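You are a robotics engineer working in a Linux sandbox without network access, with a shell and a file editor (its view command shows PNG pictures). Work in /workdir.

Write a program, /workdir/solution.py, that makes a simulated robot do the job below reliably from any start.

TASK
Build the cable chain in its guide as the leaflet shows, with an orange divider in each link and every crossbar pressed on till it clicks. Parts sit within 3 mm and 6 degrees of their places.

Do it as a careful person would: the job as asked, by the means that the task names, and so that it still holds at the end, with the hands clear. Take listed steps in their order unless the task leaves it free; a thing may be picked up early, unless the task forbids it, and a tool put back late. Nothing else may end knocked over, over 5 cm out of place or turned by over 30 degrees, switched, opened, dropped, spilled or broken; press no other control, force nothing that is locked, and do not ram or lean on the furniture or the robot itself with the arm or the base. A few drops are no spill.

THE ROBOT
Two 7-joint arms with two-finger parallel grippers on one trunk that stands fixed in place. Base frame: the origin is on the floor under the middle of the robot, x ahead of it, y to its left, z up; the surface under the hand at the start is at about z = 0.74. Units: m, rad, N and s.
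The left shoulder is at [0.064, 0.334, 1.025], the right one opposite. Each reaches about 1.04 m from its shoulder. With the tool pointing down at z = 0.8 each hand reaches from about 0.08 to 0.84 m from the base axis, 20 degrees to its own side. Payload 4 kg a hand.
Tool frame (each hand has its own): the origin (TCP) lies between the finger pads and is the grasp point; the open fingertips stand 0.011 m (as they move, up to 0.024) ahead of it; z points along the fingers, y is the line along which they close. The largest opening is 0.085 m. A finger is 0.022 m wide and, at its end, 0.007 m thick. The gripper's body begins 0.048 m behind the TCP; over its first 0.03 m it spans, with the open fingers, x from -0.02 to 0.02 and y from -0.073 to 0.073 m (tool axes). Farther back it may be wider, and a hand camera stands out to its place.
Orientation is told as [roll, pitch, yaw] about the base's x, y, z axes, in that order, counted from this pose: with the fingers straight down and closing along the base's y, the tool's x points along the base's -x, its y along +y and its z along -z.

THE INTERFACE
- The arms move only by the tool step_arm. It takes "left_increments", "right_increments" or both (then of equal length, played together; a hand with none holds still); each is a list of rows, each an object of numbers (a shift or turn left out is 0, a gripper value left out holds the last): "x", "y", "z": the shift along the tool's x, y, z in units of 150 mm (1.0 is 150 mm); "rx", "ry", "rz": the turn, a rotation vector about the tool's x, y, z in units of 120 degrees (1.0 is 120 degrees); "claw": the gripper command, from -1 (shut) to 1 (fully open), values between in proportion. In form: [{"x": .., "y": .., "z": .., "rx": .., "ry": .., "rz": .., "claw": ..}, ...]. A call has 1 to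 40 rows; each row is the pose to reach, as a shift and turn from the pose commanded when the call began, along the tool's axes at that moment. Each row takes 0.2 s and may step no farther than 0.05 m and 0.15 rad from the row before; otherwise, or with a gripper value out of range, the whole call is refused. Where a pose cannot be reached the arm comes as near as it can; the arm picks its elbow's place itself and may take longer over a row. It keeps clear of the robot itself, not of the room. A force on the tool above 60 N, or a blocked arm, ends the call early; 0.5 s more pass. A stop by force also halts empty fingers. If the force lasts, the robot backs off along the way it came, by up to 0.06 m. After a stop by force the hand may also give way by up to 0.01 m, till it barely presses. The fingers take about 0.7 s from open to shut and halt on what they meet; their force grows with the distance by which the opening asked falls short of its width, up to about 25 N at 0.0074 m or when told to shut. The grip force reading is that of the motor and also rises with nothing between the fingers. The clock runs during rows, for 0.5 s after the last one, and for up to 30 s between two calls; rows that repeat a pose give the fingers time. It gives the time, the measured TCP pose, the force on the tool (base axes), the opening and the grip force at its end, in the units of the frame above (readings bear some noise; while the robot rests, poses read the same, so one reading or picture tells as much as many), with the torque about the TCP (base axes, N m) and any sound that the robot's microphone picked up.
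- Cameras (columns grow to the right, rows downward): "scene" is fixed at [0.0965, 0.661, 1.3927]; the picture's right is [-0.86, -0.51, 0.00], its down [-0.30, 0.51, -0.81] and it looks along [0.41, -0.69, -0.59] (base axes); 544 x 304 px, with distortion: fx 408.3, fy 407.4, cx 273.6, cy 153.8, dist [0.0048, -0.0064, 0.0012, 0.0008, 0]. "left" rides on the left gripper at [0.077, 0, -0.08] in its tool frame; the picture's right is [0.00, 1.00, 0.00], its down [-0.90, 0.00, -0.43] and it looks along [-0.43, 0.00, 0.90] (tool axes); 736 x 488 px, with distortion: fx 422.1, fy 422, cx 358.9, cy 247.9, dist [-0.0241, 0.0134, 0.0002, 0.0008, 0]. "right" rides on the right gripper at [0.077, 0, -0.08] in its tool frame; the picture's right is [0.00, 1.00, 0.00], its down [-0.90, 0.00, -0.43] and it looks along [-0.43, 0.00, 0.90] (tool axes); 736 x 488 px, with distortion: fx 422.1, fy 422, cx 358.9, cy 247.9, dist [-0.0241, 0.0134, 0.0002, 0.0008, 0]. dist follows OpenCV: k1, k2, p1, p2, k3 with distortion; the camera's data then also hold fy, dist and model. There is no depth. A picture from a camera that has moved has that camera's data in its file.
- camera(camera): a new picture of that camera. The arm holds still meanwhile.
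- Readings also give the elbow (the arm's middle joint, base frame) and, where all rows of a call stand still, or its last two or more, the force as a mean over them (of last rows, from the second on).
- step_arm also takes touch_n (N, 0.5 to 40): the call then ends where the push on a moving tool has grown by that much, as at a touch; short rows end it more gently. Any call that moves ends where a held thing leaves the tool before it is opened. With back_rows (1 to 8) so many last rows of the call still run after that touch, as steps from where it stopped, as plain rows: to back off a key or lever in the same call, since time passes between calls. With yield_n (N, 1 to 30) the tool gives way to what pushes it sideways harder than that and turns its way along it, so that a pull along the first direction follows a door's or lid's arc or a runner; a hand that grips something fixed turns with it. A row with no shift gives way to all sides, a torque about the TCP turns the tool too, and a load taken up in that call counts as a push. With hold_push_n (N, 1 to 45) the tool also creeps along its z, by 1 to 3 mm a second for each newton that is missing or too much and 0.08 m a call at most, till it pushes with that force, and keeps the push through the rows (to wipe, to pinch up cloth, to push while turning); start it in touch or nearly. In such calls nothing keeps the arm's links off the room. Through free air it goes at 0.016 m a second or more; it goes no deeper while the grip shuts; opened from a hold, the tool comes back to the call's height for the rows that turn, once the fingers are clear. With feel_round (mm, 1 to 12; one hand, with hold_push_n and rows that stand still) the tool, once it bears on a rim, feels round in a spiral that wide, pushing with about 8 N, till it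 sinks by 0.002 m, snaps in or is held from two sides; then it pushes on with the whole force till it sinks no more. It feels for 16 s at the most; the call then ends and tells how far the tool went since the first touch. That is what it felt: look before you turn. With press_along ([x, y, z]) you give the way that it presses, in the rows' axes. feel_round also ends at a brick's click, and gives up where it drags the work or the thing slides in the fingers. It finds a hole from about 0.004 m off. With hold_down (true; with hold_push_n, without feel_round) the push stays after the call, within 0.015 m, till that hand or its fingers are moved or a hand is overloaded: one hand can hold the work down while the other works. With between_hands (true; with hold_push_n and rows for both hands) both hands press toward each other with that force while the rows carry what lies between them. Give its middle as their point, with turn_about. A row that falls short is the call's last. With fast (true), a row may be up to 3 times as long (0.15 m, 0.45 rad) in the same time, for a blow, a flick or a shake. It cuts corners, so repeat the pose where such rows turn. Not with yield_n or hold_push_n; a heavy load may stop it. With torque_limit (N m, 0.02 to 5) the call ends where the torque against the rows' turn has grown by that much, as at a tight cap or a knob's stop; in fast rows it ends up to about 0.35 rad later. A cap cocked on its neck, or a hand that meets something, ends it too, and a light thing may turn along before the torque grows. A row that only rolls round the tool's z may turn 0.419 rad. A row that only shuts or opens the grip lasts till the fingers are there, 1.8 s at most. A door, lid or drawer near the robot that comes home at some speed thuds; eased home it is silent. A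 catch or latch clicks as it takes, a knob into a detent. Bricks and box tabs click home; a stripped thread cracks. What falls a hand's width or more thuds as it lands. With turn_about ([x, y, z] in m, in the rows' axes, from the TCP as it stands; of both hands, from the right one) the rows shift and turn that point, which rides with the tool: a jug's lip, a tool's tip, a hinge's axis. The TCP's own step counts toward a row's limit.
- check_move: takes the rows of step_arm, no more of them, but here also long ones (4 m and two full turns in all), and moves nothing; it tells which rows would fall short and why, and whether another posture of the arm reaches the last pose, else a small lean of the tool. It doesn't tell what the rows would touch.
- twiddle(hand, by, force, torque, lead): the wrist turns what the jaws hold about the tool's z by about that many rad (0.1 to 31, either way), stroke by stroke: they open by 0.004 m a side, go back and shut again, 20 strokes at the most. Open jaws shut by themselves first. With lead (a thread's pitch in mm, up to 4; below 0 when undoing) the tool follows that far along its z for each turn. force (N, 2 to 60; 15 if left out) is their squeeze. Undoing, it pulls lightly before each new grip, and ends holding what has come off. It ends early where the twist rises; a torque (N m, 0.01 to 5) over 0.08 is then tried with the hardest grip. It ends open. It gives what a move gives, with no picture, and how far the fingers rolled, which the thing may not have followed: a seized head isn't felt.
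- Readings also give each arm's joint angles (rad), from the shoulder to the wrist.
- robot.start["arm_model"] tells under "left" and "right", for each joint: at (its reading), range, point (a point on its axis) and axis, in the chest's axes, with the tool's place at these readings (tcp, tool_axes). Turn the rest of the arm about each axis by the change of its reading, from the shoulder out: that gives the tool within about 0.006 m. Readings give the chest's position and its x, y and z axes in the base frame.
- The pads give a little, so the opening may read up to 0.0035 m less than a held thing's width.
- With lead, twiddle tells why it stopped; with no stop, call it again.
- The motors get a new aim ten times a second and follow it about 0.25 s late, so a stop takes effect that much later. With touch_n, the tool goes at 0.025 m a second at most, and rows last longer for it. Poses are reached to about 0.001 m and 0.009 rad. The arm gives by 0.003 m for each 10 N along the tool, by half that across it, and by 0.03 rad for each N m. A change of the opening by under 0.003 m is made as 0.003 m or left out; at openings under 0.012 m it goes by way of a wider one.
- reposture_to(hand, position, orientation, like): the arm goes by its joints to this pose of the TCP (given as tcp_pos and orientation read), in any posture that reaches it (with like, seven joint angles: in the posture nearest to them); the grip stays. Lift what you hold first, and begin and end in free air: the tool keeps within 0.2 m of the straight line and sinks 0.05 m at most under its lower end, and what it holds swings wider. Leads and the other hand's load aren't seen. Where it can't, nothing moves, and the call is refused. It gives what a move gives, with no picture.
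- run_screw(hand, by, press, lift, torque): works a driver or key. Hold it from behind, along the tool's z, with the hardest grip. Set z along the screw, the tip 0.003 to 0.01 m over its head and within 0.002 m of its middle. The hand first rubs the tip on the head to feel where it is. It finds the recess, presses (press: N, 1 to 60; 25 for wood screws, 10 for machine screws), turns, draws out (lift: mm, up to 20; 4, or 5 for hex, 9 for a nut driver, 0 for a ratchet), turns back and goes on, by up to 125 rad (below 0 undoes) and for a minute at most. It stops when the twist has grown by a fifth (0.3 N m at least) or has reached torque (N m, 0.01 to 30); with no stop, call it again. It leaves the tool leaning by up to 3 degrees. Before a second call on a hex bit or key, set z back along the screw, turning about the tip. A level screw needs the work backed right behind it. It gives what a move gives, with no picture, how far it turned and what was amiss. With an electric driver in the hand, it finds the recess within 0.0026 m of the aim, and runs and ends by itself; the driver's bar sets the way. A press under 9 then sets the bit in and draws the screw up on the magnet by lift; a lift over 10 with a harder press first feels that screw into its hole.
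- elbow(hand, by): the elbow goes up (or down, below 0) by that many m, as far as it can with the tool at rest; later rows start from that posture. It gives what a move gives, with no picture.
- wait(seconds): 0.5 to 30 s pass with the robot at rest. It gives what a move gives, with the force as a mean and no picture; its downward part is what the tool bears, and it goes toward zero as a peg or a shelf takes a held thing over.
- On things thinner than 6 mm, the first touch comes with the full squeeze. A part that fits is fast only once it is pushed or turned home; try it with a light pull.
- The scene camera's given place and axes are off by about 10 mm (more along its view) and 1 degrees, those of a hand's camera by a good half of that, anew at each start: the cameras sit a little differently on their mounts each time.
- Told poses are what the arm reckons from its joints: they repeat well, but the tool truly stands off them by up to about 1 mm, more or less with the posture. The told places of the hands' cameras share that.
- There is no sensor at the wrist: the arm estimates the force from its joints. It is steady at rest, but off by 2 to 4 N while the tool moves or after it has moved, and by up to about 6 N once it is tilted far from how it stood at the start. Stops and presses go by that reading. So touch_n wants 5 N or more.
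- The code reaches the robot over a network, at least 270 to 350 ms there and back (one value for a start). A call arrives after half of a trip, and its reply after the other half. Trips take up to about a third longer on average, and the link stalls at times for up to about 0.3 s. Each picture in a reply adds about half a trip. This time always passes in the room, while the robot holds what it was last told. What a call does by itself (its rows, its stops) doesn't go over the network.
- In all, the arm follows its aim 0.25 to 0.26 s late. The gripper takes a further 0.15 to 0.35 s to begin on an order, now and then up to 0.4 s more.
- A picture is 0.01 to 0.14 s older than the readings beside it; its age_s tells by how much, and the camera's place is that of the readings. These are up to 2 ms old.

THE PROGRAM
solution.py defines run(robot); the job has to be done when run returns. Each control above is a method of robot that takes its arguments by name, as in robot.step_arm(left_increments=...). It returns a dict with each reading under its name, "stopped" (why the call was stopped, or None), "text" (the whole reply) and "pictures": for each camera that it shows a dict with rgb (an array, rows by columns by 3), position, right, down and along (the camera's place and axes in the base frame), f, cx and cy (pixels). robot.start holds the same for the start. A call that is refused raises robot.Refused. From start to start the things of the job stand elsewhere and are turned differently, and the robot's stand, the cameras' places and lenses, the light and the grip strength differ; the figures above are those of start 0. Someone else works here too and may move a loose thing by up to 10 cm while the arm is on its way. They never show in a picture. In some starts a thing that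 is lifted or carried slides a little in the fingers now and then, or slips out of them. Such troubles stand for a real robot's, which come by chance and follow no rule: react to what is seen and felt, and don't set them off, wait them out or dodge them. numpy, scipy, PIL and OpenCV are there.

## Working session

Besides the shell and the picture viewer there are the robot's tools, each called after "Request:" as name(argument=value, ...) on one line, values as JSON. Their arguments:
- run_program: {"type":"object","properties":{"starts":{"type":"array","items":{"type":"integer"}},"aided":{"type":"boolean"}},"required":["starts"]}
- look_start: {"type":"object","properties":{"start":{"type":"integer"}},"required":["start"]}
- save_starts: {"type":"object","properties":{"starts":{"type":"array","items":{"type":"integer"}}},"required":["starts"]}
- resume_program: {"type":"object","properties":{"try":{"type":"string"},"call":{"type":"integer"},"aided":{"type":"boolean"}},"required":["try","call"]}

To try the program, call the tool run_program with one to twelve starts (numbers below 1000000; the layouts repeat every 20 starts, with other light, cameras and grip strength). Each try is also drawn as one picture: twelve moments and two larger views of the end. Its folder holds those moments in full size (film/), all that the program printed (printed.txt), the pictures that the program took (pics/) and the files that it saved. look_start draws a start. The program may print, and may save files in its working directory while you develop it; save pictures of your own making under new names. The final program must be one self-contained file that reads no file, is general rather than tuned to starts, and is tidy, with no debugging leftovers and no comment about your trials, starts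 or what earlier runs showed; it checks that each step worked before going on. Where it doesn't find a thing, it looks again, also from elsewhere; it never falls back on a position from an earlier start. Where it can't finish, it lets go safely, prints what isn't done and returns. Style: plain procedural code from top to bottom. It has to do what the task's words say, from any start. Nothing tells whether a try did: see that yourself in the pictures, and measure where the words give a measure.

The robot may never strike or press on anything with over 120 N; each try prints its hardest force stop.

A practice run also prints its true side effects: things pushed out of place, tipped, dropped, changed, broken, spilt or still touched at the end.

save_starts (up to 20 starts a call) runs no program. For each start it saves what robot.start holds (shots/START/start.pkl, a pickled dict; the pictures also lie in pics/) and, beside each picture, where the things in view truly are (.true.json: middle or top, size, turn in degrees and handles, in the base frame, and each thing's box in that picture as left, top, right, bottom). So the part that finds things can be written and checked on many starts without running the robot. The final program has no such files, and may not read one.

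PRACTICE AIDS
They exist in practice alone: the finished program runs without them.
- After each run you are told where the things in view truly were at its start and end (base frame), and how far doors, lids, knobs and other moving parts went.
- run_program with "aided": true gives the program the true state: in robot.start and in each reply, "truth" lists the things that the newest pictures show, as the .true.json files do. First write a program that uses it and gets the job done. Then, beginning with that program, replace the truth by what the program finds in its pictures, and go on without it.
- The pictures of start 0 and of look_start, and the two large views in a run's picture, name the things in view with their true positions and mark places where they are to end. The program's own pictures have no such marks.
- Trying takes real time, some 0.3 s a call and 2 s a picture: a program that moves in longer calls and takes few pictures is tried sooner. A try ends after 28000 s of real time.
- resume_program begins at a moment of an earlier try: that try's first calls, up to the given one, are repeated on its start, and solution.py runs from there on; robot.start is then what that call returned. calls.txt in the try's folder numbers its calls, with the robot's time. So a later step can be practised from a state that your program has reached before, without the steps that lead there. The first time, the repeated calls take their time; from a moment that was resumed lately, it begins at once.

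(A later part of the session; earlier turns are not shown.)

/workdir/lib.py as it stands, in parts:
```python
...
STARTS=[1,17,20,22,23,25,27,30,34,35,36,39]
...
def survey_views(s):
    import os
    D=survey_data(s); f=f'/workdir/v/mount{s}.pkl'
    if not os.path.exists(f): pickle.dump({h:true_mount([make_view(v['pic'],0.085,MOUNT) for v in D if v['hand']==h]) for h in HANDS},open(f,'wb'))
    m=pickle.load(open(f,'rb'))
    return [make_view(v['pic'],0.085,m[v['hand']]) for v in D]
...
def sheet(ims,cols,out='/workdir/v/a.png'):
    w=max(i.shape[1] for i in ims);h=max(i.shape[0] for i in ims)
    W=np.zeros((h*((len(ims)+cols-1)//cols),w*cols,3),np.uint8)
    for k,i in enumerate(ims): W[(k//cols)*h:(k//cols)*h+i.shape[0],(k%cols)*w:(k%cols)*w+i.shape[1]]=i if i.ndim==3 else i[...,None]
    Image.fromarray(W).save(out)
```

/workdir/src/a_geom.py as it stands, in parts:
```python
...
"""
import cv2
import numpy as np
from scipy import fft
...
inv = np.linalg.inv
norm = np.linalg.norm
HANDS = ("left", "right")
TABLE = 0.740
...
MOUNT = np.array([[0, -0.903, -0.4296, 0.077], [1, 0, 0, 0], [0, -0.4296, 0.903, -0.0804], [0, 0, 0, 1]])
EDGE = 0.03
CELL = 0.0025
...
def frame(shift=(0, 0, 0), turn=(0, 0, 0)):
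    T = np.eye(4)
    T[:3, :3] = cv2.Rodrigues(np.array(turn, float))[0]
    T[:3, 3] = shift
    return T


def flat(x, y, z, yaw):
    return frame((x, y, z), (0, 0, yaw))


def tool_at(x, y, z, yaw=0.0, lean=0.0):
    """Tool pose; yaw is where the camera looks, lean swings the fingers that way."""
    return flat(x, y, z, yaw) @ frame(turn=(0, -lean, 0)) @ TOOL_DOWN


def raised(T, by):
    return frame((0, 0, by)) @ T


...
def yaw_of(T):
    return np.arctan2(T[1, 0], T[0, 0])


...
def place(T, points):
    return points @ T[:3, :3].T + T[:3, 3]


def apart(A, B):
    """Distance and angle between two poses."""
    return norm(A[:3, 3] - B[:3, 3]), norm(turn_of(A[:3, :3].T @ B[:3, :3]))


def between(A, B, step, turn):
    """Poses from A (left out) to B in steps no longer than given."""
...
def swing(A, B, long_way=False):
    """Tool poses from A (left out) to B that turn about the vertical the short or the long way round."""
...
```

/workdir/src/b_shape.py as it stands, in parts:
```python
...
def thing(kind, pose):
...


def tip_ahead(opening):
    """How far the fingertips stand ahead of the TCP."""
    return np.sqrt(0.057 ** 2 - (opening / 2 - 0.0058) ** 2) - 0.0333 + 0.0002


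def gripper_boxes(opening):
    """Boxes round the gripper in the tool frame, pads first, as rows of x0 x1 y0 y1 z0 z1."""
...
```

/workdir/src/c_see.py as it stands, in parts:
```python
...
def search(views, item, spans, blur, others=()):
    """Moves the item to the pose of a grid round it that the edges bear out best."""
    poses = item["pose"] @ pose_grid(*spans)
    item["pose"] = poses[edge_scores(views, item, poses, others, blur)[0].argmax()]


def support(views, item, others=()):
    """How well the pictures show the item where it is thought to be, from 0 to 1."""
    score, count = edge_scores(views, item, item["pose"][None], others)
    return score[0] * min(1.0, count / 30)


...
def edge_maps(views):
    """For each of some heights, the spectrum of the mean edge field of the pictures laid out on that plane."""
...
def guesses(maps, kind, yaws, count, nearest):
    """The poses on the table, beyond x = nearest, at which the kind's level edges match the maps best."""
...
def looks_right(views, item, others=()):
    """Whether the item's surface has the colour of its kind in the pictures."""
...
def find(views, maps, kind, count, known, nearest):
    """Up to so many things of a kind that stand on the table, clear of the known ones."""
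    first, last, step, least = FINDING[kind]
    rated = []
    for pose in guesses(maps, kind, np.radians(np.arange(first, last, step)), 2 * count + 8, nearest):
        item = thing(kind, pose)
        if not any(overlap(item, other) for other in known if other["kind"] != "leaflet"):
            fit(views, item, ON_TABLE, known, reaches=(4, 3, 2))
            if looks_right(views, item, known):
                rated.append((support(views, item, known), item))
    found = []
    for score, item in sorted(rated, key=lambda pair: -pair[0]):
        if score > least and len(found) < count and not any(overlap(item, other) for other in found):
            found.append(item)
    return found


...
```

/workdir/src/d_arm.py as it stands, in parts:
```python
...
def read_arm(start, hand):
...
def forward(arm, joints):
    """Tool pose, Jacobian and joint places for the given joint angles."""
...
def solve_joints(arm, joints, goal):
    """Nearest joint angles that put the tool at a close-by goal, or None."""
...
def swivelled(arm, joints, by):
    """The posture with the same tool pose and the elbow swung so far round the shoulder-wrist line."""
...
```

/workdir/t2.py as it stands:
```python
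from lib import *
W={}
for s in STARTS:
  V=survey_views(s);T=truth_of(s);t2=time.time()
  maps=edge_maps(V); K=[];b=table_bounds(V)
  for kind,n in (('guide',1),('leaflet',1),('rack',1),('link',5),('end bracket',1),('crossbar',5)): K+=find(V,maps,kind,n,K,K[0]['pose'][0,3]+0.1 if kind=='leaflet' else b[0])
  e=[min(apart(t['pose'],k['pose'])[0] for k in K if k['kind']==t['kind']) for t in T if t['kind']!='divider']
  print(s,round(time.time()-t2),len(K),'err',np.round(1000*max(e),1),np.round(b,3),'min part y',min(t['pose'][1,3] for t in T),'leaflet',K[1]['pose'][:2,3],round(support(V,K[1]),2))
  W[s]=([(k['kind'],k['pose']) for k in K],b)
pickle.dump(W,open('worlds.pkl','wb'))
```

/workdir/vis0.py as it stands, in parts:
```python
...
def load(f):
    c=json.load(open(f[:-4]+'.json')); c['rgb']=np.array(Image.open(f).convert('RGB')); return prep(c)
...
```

```bash
cd /workdir; cat > t3.py <<'EOF'
from lib import *
W=pickle.load(open('worlds.pkl','rb'))
for s in (1,17,30):
  print(s,[(k[:4],P[:2,3].round(3).tolist(),int(np.degrees(yaw_of(P)))) for k,P in W[s][0]])
V=survey_views(30);maps=edge_maps(V)
for kind in ('guide','leaflet'):
  for g in guesses(maps,kind,np.radians(np.r_[-135:-45:1]),6,0.3 if kind=='guide' else 0.65):
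    it=thing(kind,g); fit(V,it,ON_TABLE,reaches=(4,3,2)); print(g[:2,3],np.degrees(yaw_of(g)).round(),support(V,it).round(2),looks_right(V,it))
sheet([(255*np.abs(fft.ifft2(m)).clip(0,1)).astype(np.uint8).T[::-1,::-1] for m in maps[::3]],3)
EOF
python3 t3.py
```

```text
1 [('guid', [0.703, 0.04], -90), ('leaf', [0.809, -0.232], -96), ('rack', [0.59, -0.386], 91), ('link', [0.526, -0.022], -162), ('link', [0.785, 0.081], -79), ('link', [0.561, -0.272], -18), ('link', [0.525, -0.151], 50), ('link', [0.527, 0.176], 132), ('end ', [0.835, -0.338], 173), ('cros', [0.653, -0.275], 161), ('cros', [0.473, -0.53], 15), ('cros', [0.567, -0.463], 85), ('cros', [0.737, -0.406], 23), ('cros', [0.899, -0.517], 54)]
17 [('guid', [0.703, 0.14], -89), ('leaf', [0.849, 0.067], -95), ('rack', [0.642, -0.292], 91), ('link', [0.528, -0.124], 4), ('link', [0.561, 0.071], 0), ('link', [0.542, -0.028], 177), ('link', [0.904, -0.227], 152), ('link', [0.599, 0.192], -152), ('end ', [0.871, -0.09], 173), ('cros', [0.64, -0.348], 79), ('cros', [0.511, -0.381], 92), ('cros', [0.492, -0.209], 58), ('cros', [0.796, -0.363], 19), ('cros', [0.648, -0.412], 98)]
30 [('guid', [0.553, 0.09], -89), ('rack', [0.502, -0.35], 84), ('link', [0.569, 0.207], 141), ('link', [0.393, -0.482], 86), ('link', [0.438, -0.116], 139), ('link', [0.334, -0.102], 99), ('link', [0.423, -0.001], -95), ('end ', [0.379, 0.217], -88), ('cros', [0.333, -0.288], 64), ('cros', [0.535, -0.431], 55), ('cros', [0.696, -0.409], 83), ('cros', [0.619, -0.448], 115), ('cros', [0.413, -0.247], 7)]
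[0.552 0.09 ] -90.0 0.61 True
[0.552 0.067] -90.0 0.5 True
[0.552 0.123] -90.0 0.49 True
[0.552 0.027] -90.0 0.45 True
[ 0.552 -0.017] -90.0 0.41 True
[0.485 0.092] -90.0 0.32 True
[ 0.686 -0.033] -86.0 0.4 True
[0.683 0.002] -86.0 0.23 True
[ 0.688 -0.063] -86.0 0.21 True
[0.683 0.01 ] -86.0 0.23 True
[0.681 0.04 ] -86.0 0.24 True
[ 0.691 -0.098] -86.0 0.18 True
```

View /workdir/v/a.png

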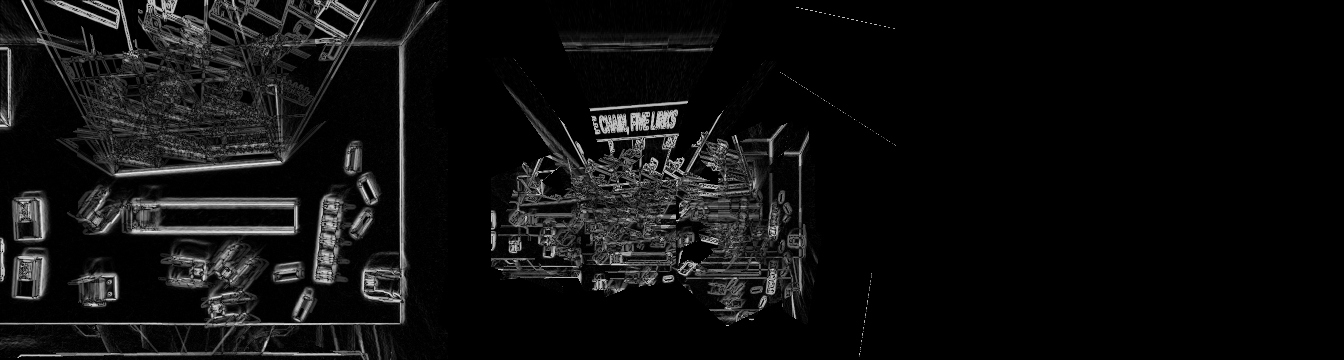

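```bash
cd /workdir; python3 - <<'EOF'
s=open('/workdir/src/c_see.py').read()
s=s.replace(''' for other in known if other["kind"] != "leaflet"):
''',''' for other in known):
            if kind == "leaflet":
                search(views, item, [(0, 0.024, 0.004), (1, 0.01, 0.002), (5, 0.02, 0.01)], 1.5)
''')
open('/workdir/src/c_see.py','w').write(s)
EOF
python3 t2.py &
cat > src/f_plan.py <<'EOF'


# ---------------------------------------------------------------- planning

HOME = {"left": tool_at(0.50, 0.32, 1.10, 2.6), "right": tool_at(0.50, -0.30, 1.10, 2.6)}
PARK = {"left": tool_at(0.42, 0.42, 1.10, 2.6), "right": tool_at(0.38, -0.31, 1.10, 2.6)}
POSTURE = {"left": [0, 0.3, 0, 1.3, 0, 1.5, 0.5], "right": [0.3, 0.32, 0.35, 1.33, -0.1, 1.53, -0.5]}
SWIVELS = {"left": (0, 0.4, -0.4), "right": (0, -0.35, -0.7, 0.3)}
ARM_ROOM = np.array([0.09, 0.09, 0.09, 0.09, 0.08, 0.075, 0.07, 0.07, 0.055, 0.05, 0, 0])
REACH = 0.722
HOVER = 0.065
LIFT = 0.055

# kind: the points (x, z) that the pads' middle line may pass through, the least height of the fingertips,
# and for each way to close (turn from the part's y) the width to hold and the opening to come with
GRIPS = {"link": ([(-0.004, 0.024), (-0.014, 0.024)], 0.013, [(0, 0.058, 0.068)]),
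         "end bracket": ([(-0.008, 0.024)], 0.013, [(0, 0.058, 0.068)]),
         "divider": ([(0, 0.022)], 0.012, [(0, 0.004, 0.02)]),
         "crossbar": ([(0, 0.012)], 0.0045, [(0, 0.058, 0.068), (np.pi / 2, 0.018, 0.03)])}


def grasps(kind):
    """Ways to hold a part: tool poses in its frame, upright or leaning about the closing axis."""
    points, lowest, ways = GRIPS[kind]
    found = []
    for (rank, (x, z)), (turn, width, opening), flip, lean in product(
            enumerate(points), ways, (0, np.pi), np.radians(np.arange(-42, 43, 7))):
        depth = (z - lowest - 0.011 * abs(np.sin(lean))) / np.cos(lean)
        pose = tool_at(x, 0, z, turn + flip, lean) @ frame((0, 0, depth - tip_ahead(width)))
        found.append({"pose": pose, "width": width, "opening": opening, "builds": turn == 0,
                      "cost": 3 * lean ** 2 + 0.4 * max(lean, 0) + 0.1 * rank})
    return found


def skeleton(points, tool):
    """Points along the arm, from the shoulder to the TCP."""
    knots = np.array([points[1], points[3], points[5], tool[:3, 3]])
    share = np.array([0.25, 0.5, 0.75, 1])[:, None]
    return np.vstack([a + (b - a) * share for a, b in zip(knots, knots[1:])])


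def gaps(boxes, pose, cloud):
    """For each box in the pose's frame, its distance to the nearest of the points."""
    local = place(inv(pose), cloud)
    local = local[(np.abs(local) < 0.21).all(1)][:, None]
    outside = np.maximum(boxes[:, 0::2] - local, local - boxes[:, 1::2]).clip(0)
    return np.sqrt((outside ** 2).sum(-1).min(0, initial=1.0))


def surroundings(cell, hand, but=None):
    """What a hand has to keep clear of: the things on the table, the leaflet, the wall, the other arm."""
    clouds = {"low": [np.zeros((1, 3))], "leaflet": [np.zeros((1, 3))]}
    for item in cell["things"]:
        if item is not but:
            clouds["leaflet" if item["kind"] == "leaflet" else "low"].append(
                place(item["pose"], item["shape"]["skin"]))
    room = {name: np.vstack(parts) for name, parts in clouds.items()}
    other = HANDS[1 - HANDS.index(hand)]
    tool, _, points = forward(cell["arms"][other], cell["parked"][other])
    room.update(arm=cell["arms"][hand], tree=cKDTree(room["leaflet"]), other=skeleton(points, tool),
                wall=cell["wall"], guide=next((t["pose"][0, 3] for t in cell["things"]), 0.6))
    return room


def hand_clear(room, tool, opening, held=None, fingers=True):
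    """Whether the gripper, and what it holds (shape, pose in the tool frame), touch nothing at this pose."""
    boxes = gripper_boxes(opening)
    corners = place(tool, boxes[:, CORNERS])
    need = np.array([0.002] * 4 + [0.004] * 2 + [0.008] * 3)
    if (corners[..., 1].min(1) < room["wall"] + 2 * need).any() or corners[..., 2].min() < TABLE + 0.002:
        return False
    if (gaps(boxes, tool, room["leaflet"]) < need + 0.008).any():
        return False
    if held:
        bounds = np.c_[held[0]["low"], held[0]["high"]].reshape(1, 6)
        if (place(tool @ held[1], bounds[0, CORNERS])[:, 1].min() < room["wall"] + 0.004
                or gaps(bounds, tool @ held[1], room["leaflet"])[0] < 0.008):
            return False
    low = corners[..., 2].min(1) < TABLE + 0.052
    low[:4] &= fingers
    return not low.any() or (gaps(boxes[low], tool, room["low"]) > need[low]).all()


def follow(room, joints, poses, opening, held=None, fingers=True):
    """The joint angles after these poses, or None if the arm cannot follow them or would touch something."""
    arm = room["arm"]
    for tool in poses:
        joints = solve_joints(arm, joints, tool)
        if joints is None or joints[3] < 0.3 or abs(joints[5]) < 0.25:
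            return None
        if (joints < arm["range"][:, 0] + 0.08).any() or (joints > arm["range"][:, 1] - 0.08).any():
            return None
        bones = skeleton(forward(arm, joints)[2], tool)
        if ((bones[:, 1] - ARM_ROOM < room["wall"]).any() or (room["tree"].query(bones)[0] < ARM_ROOM).any()
                or norm(bones[:, None] - room["other"], axis=-1).min() < 0.17
                or not hand_clear(room, tool, opening, held, fingers)):
            return None
    return joints


def route(room, joints, start, end, opening, held=None):
    """Free poses from start to end, straight or by way of the table's open middle, and the joints there."""
    def moved(T, x, y, z):
        return frame((x, y, z) - T[:3, 3]) @ T

    x, z = min(room["guide"] - 0.03, 0.55), (start[2, 3] + end[2, 3]) / 2
    ways = [[]]
    for y in np.clip([end[1, 3], start[1, 3], (start[1, 3] + end[1, 3]) / 2], -0.25, 0.25):
        middle = [moved(start, x, y, z), moved(end, x, y, z)]
        ways += [middle, [moved(start, min(x, start[0, 3]), *start[1:3, 3])] + middle
                 + [moved(end, min(x, end[0, 3]), *end[1:3, 3])]]
    for way, long_way in product(ways, (False, True)):
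        knots = [start] + way + [end]
        turning = len(way) // 2
        poses = [T for k in range(len(knots) - 1)
                 for T in swing(knots[k], knots[k + 1], long_way and k == turning)]
        reached = follow(room, joints, poses, opening, held)
        if reached is not None:
            return poses, reached
    return None, None


def stretch(arm, tool):
    """Distance from the shoulder to the wrist for a tool pose."""
    return norm(place(tool @ inv(arm["tool"]), arm["points"][5]) - arm["points"][1])


def hover_over(tool):
    return tool @ frame((0, 0, HOVER / tool[2, 2]))


def rehearse(cell, room, hand, part, grasp, goal):
    """Plays a whole pick and place on the arm model; gives the posture to begin in and the routes, or None."""
    pick, put = part["pose"] @ grasp["pose"], goal @ grasp["pose"]
    hover, lifted = hover_over(pick), raised(pick, TABLE + LIFT - part["pose"][2, 3])
    above = raised(put, TABLE + LIFT - goal[2, 3])
    opening, width, held = grasp["opening"], grasp["width"], (part["shape"], inv(grasp["pose"]))
    for posture in cell["postures"][hand]:
        approach, joints = route(room, posture, HOME[hand], hover, opening)
        if joints is not None:
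            joints = follow(room, joints, swing(hover, pick) + swing(pick, lifted), opening)
        if joints is not None:
            carry, joints = route(room, joints, lifted, above, width, held)
        if joints is not None and follow(room, joints, swing(above, put), opening, fingers=False) is not None:
            if route(room, joints, above, PARK[hand], opening)[0]:
                return {"hand": hand, "part": part, "grasp": grasp, "goal": goal, "posture": posture,
                        "approach": approach, "lifted": lifted, "carry": carry}
    return None


def plan(cell, part, goals, building):
    """The easiest way to bring a part to one of the goals, or None."""
    options = []
    for hand in HANDS:
        room = surroundings(cell, hand, but=part)
        for grasp in grasps(part["kind"]):
            pick = part["pose"] @ grasp["pose"]
            far = max(stretch(room["arm"], T) for T in (pick, raised(pick, LIFT), hover_over(pick)))
            if far > REACH or building and not grasp["builds"]:
                continue
            if not all(hand_clear(room, T, grasp["opening"]) for T in between(hover_over(pick), pick, 0.02, 1)):
                continue
            for goal in goals:
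                put = goal @ grasp["pose"]
                farthest = max(far, stretch(room["arm"], put), stretch(room["arm"], raised(put, LIFT)))
                if farthest < REACH and hand_clear(room, put, grasp["opening"], fingers=not building):
                    cost = grasp["cost"] + 12 * max(farthest - 0.67, 0) + farthest + 0.02 * apart(pick, put)[1]
                    options.append((cost, len(options), room, hand, grasp, goal))
    for _, _, room, hand, grasp, goal in sorted(options)[:24]:
        found = rehearse(cell, room, hand, part, grasp, goal)
        if found:
            return found
    return None


def free_spots(cell, part, goal):
    """Poses on the open table, within easy reach of both hands, where the part could be set down."""
    room = surroundings(cell, "left", but=part)
    tree = cKDTree(room["low"][:, :2])
    spots = [(x, y) for x in np.arange(cell["edge"] + 0.07, room["guide"], 0.02) for y in np.arange(-0.2, 0.2, 0.02)
             if tree.query((x, y))[0] > part["shape"]["radius"] + 0.015]
    spots.sort(key=lambda spot: abs(spot[0] - 0.5) + 0.5 * abs(spot[1] - 0.5 * goal[1, 3]))
    chosen = []
    for spot in spots:
        if len(chosen) < 3 and all(norm(np.subtract(spot, other)) > 0.09 for other in chosen):
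            chosen.append(spot)
    return [flat(x, y, TABLE, yaw) for x, y in chosen for yaw in np.arange(8) * np.pi / 4]


def plan_step(cell, parts, goals):
    """A plan that builds in one of the parts, else one that sets a part down where it can be taken better."""
    for part in parts:
        found = plan(cell, part, goals, True)
        if found:
            return dict(found, building=True)
    for part in parts:
        found = plan(cell, part, free_spots(cell, part, goals[0]), False)
        if found:
            return dict(found, building=False)
    return None


def slot_pose(guide, kind, number):
    """Where a part belongs; links, dividers and crossbars are numbered from 1 at the fixed bracket."""
    x, z = {"link": (56 * number - 28, 4), "end bracket": (302, 4),
            "divider": (56 * number, 8), "crossbar": (56 * number, 29)}[kind]
    return guide @ frame((x / 1000, 0, z / 1000))


def new_cell(start):
    cell = {"reply": start, "things": [], "wall": -0.47, "edge": 0.2, "mounts": {},
            "arms": {hand: read_arm(start, hand) for hand in HANDS}, "postures": {}, "parked": {}}
    for hand, arm in cell["arms"].items():
        joints = solve_joints(arm, np.array(POSTURE[hand]), HOME[hand])
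        cell["postures"][hand] = [swivelled(arm, joints, by) for by in SWIVELS[hand]]
        for tool in swing(HOME[hand], PARK[hand]):
            joints = solve_joints(arm, joints, tool)
        cell["parked"][hand] = joints
    return cell
EOF
python3 - <<'EOF'
s=open('/workdir/src/a_geom.py').read()
s=s.replace('import cv2\n','from itertools import product\n\nimport cv2\n').replace("EDGE = 0.03\n","EDGE = 0.03\nCORNERS = np.array(list(product((0, 1), (2, 3), (4, 5))))\n")
open('/workdir/src/a_geom.py','w').write(s)
EOF
cat > t4.py <<'EOF'
from lib import *
W=pickle.load(open('worlds.pkl','rb'))
for s in (list(map(int,sys.argv[1:])) or STARTS):
    cell=new_cell(pickle.load(open(f'shots/{s%20}/start.pkl','rb')))
    cell['things']=[thing(k,P) for k,P in W[s][0]]; cell['edge'],cell['wall']=W[s][1]
    rack=cell['things'][2]['pose']; cell['things']+=[thing('divider',rack@frame((0,0.042*k,0.008))) for k in range(-2,3)]
    out='';t0=time.time()
    for kind,n in [('link',k) for k in range(1,6)]+[('end bracket',1)]+[(a,k) for a in('divider','crossbar') for k in range(1,6)]:
        G=slot_pose(cell['things'][0]['pose'],kind,n); goals=[G]+([G@flat(0,0,0,np.pi)] if kind in('divider','crossbar') else [])
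        for tr in range(3):
            parts=sorted([t for t in cell['things'] if t['kind']==kind and not t['built']],key=lambda t:-t['pose'][1,3])
            p=plan_step(cell,parts,goals)
            if not p: out+=f' {kind[0]}{n}:NONE{[t["pose"][:2,3].round(2).tolist() for t in parts]}'; break
            g=p['grasp']['pose']; lean=np.degrees(np.arcsin(-g[2,0]*-1))
            out+=f' {kind[0]}{n}:{p["hand"][0].upper()}{lean:.0f}'+('' if p['building'] else '(stage)')
            p['part']['pose']=p['goal']; p['part']['built']=p['building']
            if p['building']: break
    print(s,round(time.time()-t0),out,flush=True)
EOF
wait; timeout 500 python3 t4.py
```

```text
1 10 14 err 3.1 [ 0.44  -0.585] min part y -0.529 leaflet [ 0.809 -0.236] 0.77
17 11 14 err 5.1 [ 0.44  -0.485] min part y -0.412 leaflet [0.849 0.067] 0.9
20 11 14 err 1.8 [ 0.24  -0.488] min part y -0.397 leaflet [ 0.6   -0.026] 0.83
22 12 14 err 2.4 [ 0.338 -0.485] min part y -0.416 leaflet [ 0.718 -0.029] 0.82
23 11 14 err 1.2 [ 0.238 -0.485] min part y -0.407 leaflet [ 0.637 -0.07 ] 0.87
25 11 14 err 1.2 [ 0.39  -0.485] min part y -0.399 leaflet [ 0.81  -0.038] 0.84
27 10 14 err 2.7 [ 0.39  -0.583] min part y -0.501 leaflet [ 0.804 -0.171] 0.86
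30 10 14 err 1.3 [ 0.29  -0.535] min part y -0.483 leaflet [ 0.679 -0.026] 0.72
34 9 14 err 1.8 [ 0.44  -0.485] min part y -0.441 leaflet [0.86  0.014] 0.87
35 11 14 err 1.3 [ 0.34  -0.485] min part y -0.42 leaflet [ 0.77  -0.018] 0.72
36 10 14 err 2.2 [ 0.238 -0.535] min part y -0.477 leaflet [ 0.626 -0.057] 0.78
39 10 14 err 6.2 [ 0.44  -0.485] min part y -0.437 leaflet [0.848 0.045] 0.83
1 10  l1:L14 l2:L21 l3:R7 l4:R7 l5:R0 e1:R35 d1:R14 d2:R14 d3:R7 d4:R0 d5:R0 c1:R-42 c2:R14 c3:R7 c4:R-21(stage) c4:R0 c5:NONE[[0.9, -0.52]]
17 9  l1:L7 l2:L14 l3:L14 l4:R14 l5:NONE[[0.9, -0.23]] e1:R42 d1:R21 d2:R14 d3:R14 d4:R14 d5:R7 c1:L14 c2:R14 c3:R14 c4:R14 c5:R-7
20 23  l1:L0 l2:L0 l3:L0 l4:R0 l5:R0 e1:L0 d1:R0 d2:R0 d3:R0 d4:R0 d5:R0 c1:R-7 c2:R-7 c3:R0 c4:R0 c5:R14
22 13  l1:L0 l2:L0 l3:L0 l4:R0 l5:R0 e1:R7 d1:R7 d2:R0 d3:R0 d4:R0 d5:R0 c1:R-7 c2:R0 c3:R-7 c4:R0(stage) c4:R0 c5:R-7(stage) c5:R0
23 126  l1:L0 l2:L0 l3:L0 l4:R0 l5:R0 e1:L0 d1:R0 d2:R0 d3:R0 d4:R0 d5:R0 c1:L0 c2:L0 c3:R0 c4:R0(stage) c4:R0 c5:NONE[[0.29, -0.39]]
25 11  l1:L0 l2:L0 l3:L7 l4:R0 l5:NONE[[0.72, 0.04]] e1:L14(stage) e1:R0 d1:R21 d2:R14 d3:R7 d4:R0 d5:R0 c1:R21 c2:R14 c3:R7 c4:R-7 c5:R-7
27 8  l1:L7 l2:R0 l3:R0 l4:R0 l5:R0 e1:L35 d1:R7 d2:R0 d3:R0 d4:R0 d5:R0 c1:R7 c2:R7 c3:R0 c4:R0 c5:R-14
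30 8  l1:L0 l2:L0 l3:R0 l4:R0 l5:R-21 e1:R0 d1:R0 d2:R0 d3:R0 d4:R0 d5:R0 c1:R0 c2:R0 c3:R0 c4:R0 c5:R0
34 10  l1:L7 l2:L14 l3:R14 l4:R14 l5:R7 e1:L35 d1:R21 d2:R14 d3:R14 d4:R14 d5:R7 c1:R28 c2:R14 c3:R-21 c4:R-7(stage) c4:R14 c5:NONE[[0.88, -0.41]]
35 15  l1:L0 l2:L0 l3:L0 l4:R0 l5:R0 e1:L14 d1:R7 d2:R0 d3:R0 d4:R0 d5:R0 c1:R7 c2:R0 c3:R0 c4:R-28 c5:R0(stage) c5:R0
36 28  l1:L0 l2:L0 l3:R0 l4:R0 l5:R0 e1:L7 d1:R0 d2:R0 d3:R0 d4:R0 d5:R0 c1:R0 c2:R-14 c3:R0 c4:R-28 c5:R-28(stage) c5:R0
39 11  l1:L7 l2:L14 l3:L7 l4:R14 l5:R14 e1:R35 d1:R21 d2:R14 d3:R14 d4:R14 d5:R7 c1:L7 c2:R14 c3:R-7 c4:R35 c5:R-35
```

```bash
cd /workdir && ls && wc -l src/*.py && cat src/a_geom.py src/b_shape.py
```

```text
base.py
dims.py
g1.pkl
g1.py
g2.pkl
g2.py
g3.py
g4.pkl
g4.py
g5.py
g6.py
k1.py
lib.py
mont.py
mounts.pkl
pads.pkl
pics
runs
shots
solution.py
src
start0
t1.py
t2.py
t3.py
t4.py
top.py
tr.py
v
vis0.py
worlds.pkl
x_survey.py
  106 src/a_geom.py
  128 src/b_shape.py
  303 src/c_see.py
   58 src/d_arm.py
   62 src/e_move.py
  219 src/f_plan.py
  876 total
"""Builds the cable chain: five links, the end bracket, five dividers, five crossbars.

Poses are 4x4 matrices. Shapes are written in millimetres, all else is in metres.
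"""
from itertools import product

import cv2
import numpy as np
from scipy import fft
from scipy.spatial import ConvexHull, cKDTree
from scipy.spatial.transform import Rotation

inv = np.linalg.inv
norm = np.linalg.norm
HANDS = ("left", "right")
TABLE = 0.740
WIDEST = 0.085
TOOL_DOWN = np.diag([-1.0, 1.0, -1.0, 1.0])
MOUNT = np.array([[0, -0.903, -0.4296, 0.077], [1, 0, 0, 0], [0, -0.4296, 0.903, -0.0804], [0, 0, 0, 1]])
EDGE = 0.03
CORNERS = np.array(list(product((0, 1), (2, 3), (4, 5))))
CELL = 0.0025
MAP_X, MAP_Y = (0.2, 1.099), (-0.65, 0.469)
LAYERS = (0.002, 0.013, 0.035, 0.265)
ON_TABLE = [0.01, 0.01, 1e-4, 2e-4, 2e-4, 0.1]


# ---------------------------------------------------------------- poses

def frame(shift=(0, 0, 0), turn=(0, 0, 0)):
    T = np.eye(4)
    T[:3, :3] = cv2.Rodrigues(np.array(turn, float))[0]
    T[:3, 3] = shift
    return T


def flat(x, y, z, yaw):
    return frame((x, y, z), (0, 0, yaw))


def tool_at(x, y, z, yaw=0.0, lean=0.0):
    """Tool pose; yaw is where the camera looks, lean swings the fingers that way."""
    return flat(x, y, z, yaw) @ frame(turn=(0, -lean, 0)) @ TOOL_DOWN


def raised(T, by):
    return frame((0, 0, by)) @ T


def at_height(T, z):
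    return raised(T, z - T[2, 3])


def turn_of(R):
    return Rotation.from_matrix(R[:3, :3]).as_rotvec()


def yaw_of(T):
    return np.arctan2(T[1, 0], T[0, 0])


def wrap(angle):
    return (angle + np.pi) % (2 * np.pi) - np.pi


def place(T, points):
    return points @ T[:3, :3].T + T[:3, 3]


def apart(A, B):
    """Distance and angle between two poses."""
    return norm(A[:3, 3] - B[:3, 3]), norm(turn_of(A[:3, :3].T @ B[:3, :3]))


def between(A, B, step, turn):
    """Poses from A (left out) to B in steps no longer than given."""
    distance, angle = apart(A, B)
    count = max(1, int(np.ceil(max(distance / step, angle / turn))))
    w = turn_of(A[:3, :3].T @ B[:3, :3])
    poses = []
    for s in np.arange(1, count + 1) / count:
        T = A @ frame(turn=w * s)
        T[:3, 3] = A[:3, 3] + (B[:3, 3] - A[:3, 3]) * s
        poses.append(T)
    return poses


def heading(T):
    """Yaw of a tool pose, told by its closing axis."""
    return np.arctan2(-T[0, 1], T[1, 1])


def swing(A, B, long_way=False):
    """Tool poses from A (left out) to B that turn about the vertical the short or the long way round."""
    yaw = wrap(heading(B) - heading(A))
    if long_way:
        yaw -= np.copysign(2 * np.pi, yaw)
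    rest = turn_of((flat(0, 0, 0, yaw) @ A)[:3, :3].T @ B[:3, :3])
    shift = B[:3, 3] - A[:3, 3]
    count = int(max(norm(shift) / 0.04, (abs(yaw) + norm(rest)) / 0.14)) + 1
    poses = []
    for s in np.arange(1, count + 1) / count:
        T = flat(0, 0, 0, yaw * s) @ A @ frame(turn=rest * s)
        T[:3, 3] = A[:3, 3] + shift * s
        poses.append(T)
    return poses


# ---------------------------------------------------------------- shapes

def box(x0, x1, y0, y1, z0, z1):
    return [(x, y, z) for x in (x0, x1) for y in (y0, y1) for z in (z0, z1)]


def plate(profile, y0, y1):
    return [(x, y, z) for x, z in profile for y in (y0, y1)]


def rail(profile, x0, x1):
    return [(x, y, z) for y, z in profile for x in (x0, x1)]


def pairs(*solids):
    return [s for solid in solids for s in (solid, [(x, -y, z) for x, y, z in solid])]


def hook_plates(slot, back):
    """Both side plates with a slot open downward at x = slot, reaching back to x = back."""
    a, b = slot - 4.2, slot + 4.2
    nose = [(a, 5), (a - 3.2, 0), (a - 6, 0), (a - 10.5, 7), (a - 11.8, 17), (a - 10.5, 27),
            (a - 5.1, 33.4), (a, 33.4)]
    body = [(b, 5), (b + 3, 0), (back, 0), (back, 33.4), (b, 33.4)]
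    return pairs(plate(nose, 26, 29), box(a, b, 26, 29, 21, 33.4), plate(body, 26, 29))


def pin_plates(pin, back, z):
    """Both inner plates with their pins at x = pin, standing at height z."""
    side = [(back, 0), (pin + 10.3, 0), (pin + 14, 5), (pin + 16, 17), (pin + 14, 29),
            (pin + 10.3, 34), (back, 34)]
    stud = [(pin + 3.5 * np.cos(a), 17 + 3.5 * np.sin(a)) for a in np.arange(16) * np.pi / 8]
    solids = pairs(plate(side, 22.5, 25.5), plate(stud, 25.5, 28.5))
    return [[(x, y, h + z) for x, y, h in solid] for solid in solids]


def faces_of(solids):
    return [np.unique(ConvexHull(np.array(s) / 1000).equations.round(7), axis=0) for s in solids]


def make_shape(solids, step=0.002):
    """Faces, points along the sharp edges and points over the surface of a union of convex solids."""
    faces, points, ways, skin = faces_of(solids), [], [], []
    for solid in solids:
        corners = np.array(solid) / 1000
        hull = ConvexHull(corners)
        for i, triangle in enumerate(hull.simplices):
            for k, other in enumerate(hull.neighbors[i]):
                if other > i and hull.equations[i, :3] @ hull.equations[other, :3] < 0.9:
                    a, b = corners[np.delete(triangle, k)]
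                    count = int(norm(b - a) / step)
                    points += [a + (b - a) * (n + 0.5) / count for n in range(count)]
                    ways += [(b - a) / norm(b - a)] * count
            a, b, c = corners[triangle]
            count = int(max(norm(b - a), norm(c - a)) / step) + 1
            u, v = np.mgrid[:count + 1, :count + 1].reshape(2, -1, 1) / count
            skin.append((a + u * (b - a) + v * (c - a))[(u + v).ravel() < 1.001])
    points, ways, skin = np.array(points), np.array(ways), np.vstack(skin)
    across = np.cross(ways, [0.31, 0.57, 0.76])
    across /= norm(across, axis=1)[:, None]
    angles = (np.arange(36) * np.pi / 18 + 0.01)[:, None, None]
    ring = points + 1e-4 * (np.cos(angles) * across + np.sin(angles) * np.cross(ways, across))
    filled = np.any([(ring @ F[:, :3].T + F[:, 3]).max(-1) < 1e-6 for F in faces], axis=0).mean(0)
    once = np.sort(np.unique((points / 3e-4).round(), axis=0, return_index=True)[1])
    sharp = once[(filled[once] < 0.44) | ((filled[once] > 0.6) & (filled[once] < 0.9))]
    skin = skin[np.unique((skin / (1.5 * step)).round(), axis=0, return_index=True)[1]]
    corners = np.vstack(solids) / 1000
    return {"faces": faces, "points": points[sharp], "ways": ways[sharp], "skin": skin, "step": step,
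            "low": corners.min(0), "high": corners.max(0), "radius": norm(corners, axis=1).max()}


def line_shape(lines, step=0.001):
    """A shape that is known only by some edges, none of them hidden."""
    points, ways = [], []
    for a, b in np.array(lines) / 1000:
        count = int(norm(b - a) / step)
        points += [a + (b - a) * (n + 0.5) / count for n in range(count)]
        ways += [(b - a) / norm(b - a)] * count
    return {"faces": [], "points": np.array(points), "ways": np.array(ways), "step": step}


PAD_LINES = [[(-10.97, 42.73, -22), (-10.98, 42.77, 5)], [(-7, 42.7, 10.44), (6, 42.7, 10.45)],
             [(10.98, 44.22, -25), (10.94, 44.27, 5)], [(10.97, 49.36, -25), (10.93, 49.39, 5)],
             [(10.8, 44.5, 7.45), (10.8, 48.6, 7.45)], [(11.15, 45, -27.17), (11.15, 48.7, -27.17)]]
SHAPES = {
    "link": make_shape(
        pin_plates(28, -10.2, 0) + hook_plates(-28, -10.2)
        + pairs(box(-10.2, 9.9, 25.5, 29, 0, 34),
                rail([(2.4, 3.8), (5.3, 3.8), (5.3, 12), (3.45, 12), (2.4, 10)], 14.4, 41.5))
        + [box(14.4, 41.5, -22.5, 22.5, 0, 3.8), box(14.4, 16.9, -2.4, 2.4, 3.8, 12),
           box(39, 41.5, -2.4, 2.4, 3.8, 12)]),
    "end bracket": make_shape(
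        hook_plates(-22, -4) + [box(-4, 1, -29, 29, 0, 34), box(1, 38, -29, 29, 0, 3)]),
    "divider": make_shape([box(-10, 10, -2, 2, 0, 29)], 0.001),
    "crossbar": make_shape(
        [box(-9, 9, -29, 29, 10, 14)]
        + pairs(rail([(17.7, 0), (20, 0), (22.2, 4), (22.2, 10), (17.7, 10)], -8, 8)), 0.0015),
    "guide": make_shape(
        pin_plates(0, -18.5, 4) + pairs(rail([(30, 4), (34, 4), (34, 11), (32, 11), (30, 7.5)], -50, 360))
        + [box(-28, -18.5, -29, 29, 4, 38), box(-50, 360, -34, 34, 0, 4)]),
    "rack": make_shape(
        [box(-20, 20, -100, 100, 0, 8)]
        + [box(-20, 20, 42 * k + y, 42 * k + y + 5.7, 8, 16) for k in range(-2, 3) for y in (-8.5, 2.8)]),
    "pads": line_shape(pairs(*PAD_LINES)),
    "leaflet": make_shape([rail([(0, 0), (0.9, 0), (148.9, 265), (148, 265)], -210, 210)], 0.006),
}


def thing(kind, pose):
    return {"kind": kind, "shape": SHAPES[kind], "pose": pose, "built": False}


def tip_ahead(opening):
    """How far the fingertips stand ahead of the TCP."""
    return np.sqrt(0.057 ** 2 - (opening / 2 - 0.0058) ** 2) - 0.0333 + 0.0002


def gripper_boxes(opening):
    """Boxes round the gripper in the tool frame, pads first, as rows of x0 x1 y0 y1 z0 z1."""
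    w, tip = 500 * opening, 1000 * tip_ahead(opening)
    finger = [(-11, 11, w, w + 6.5, tip - 37.5, tip), (-7.5, 7.5, w + 6.5, w + 12, tip - 37.5, tip - 6),
              (-15, 15, w - 8, w + 31, -50, tip - 37.5)]
    sides = [b for x0, x1, y0, y1, z0, z1 in finger
             for b in ((x0, x1, y0, y1, z0, z1), (x0, x1, -y1, -y0, z0, z1))]
    body = [(-20, 20, -74, 74, -95, -45), (-56, 99, -45, 45, -125, -80), (-45, 84, -46, 46, -185, -125)]
    return np.array(sides + body) / 1000
```

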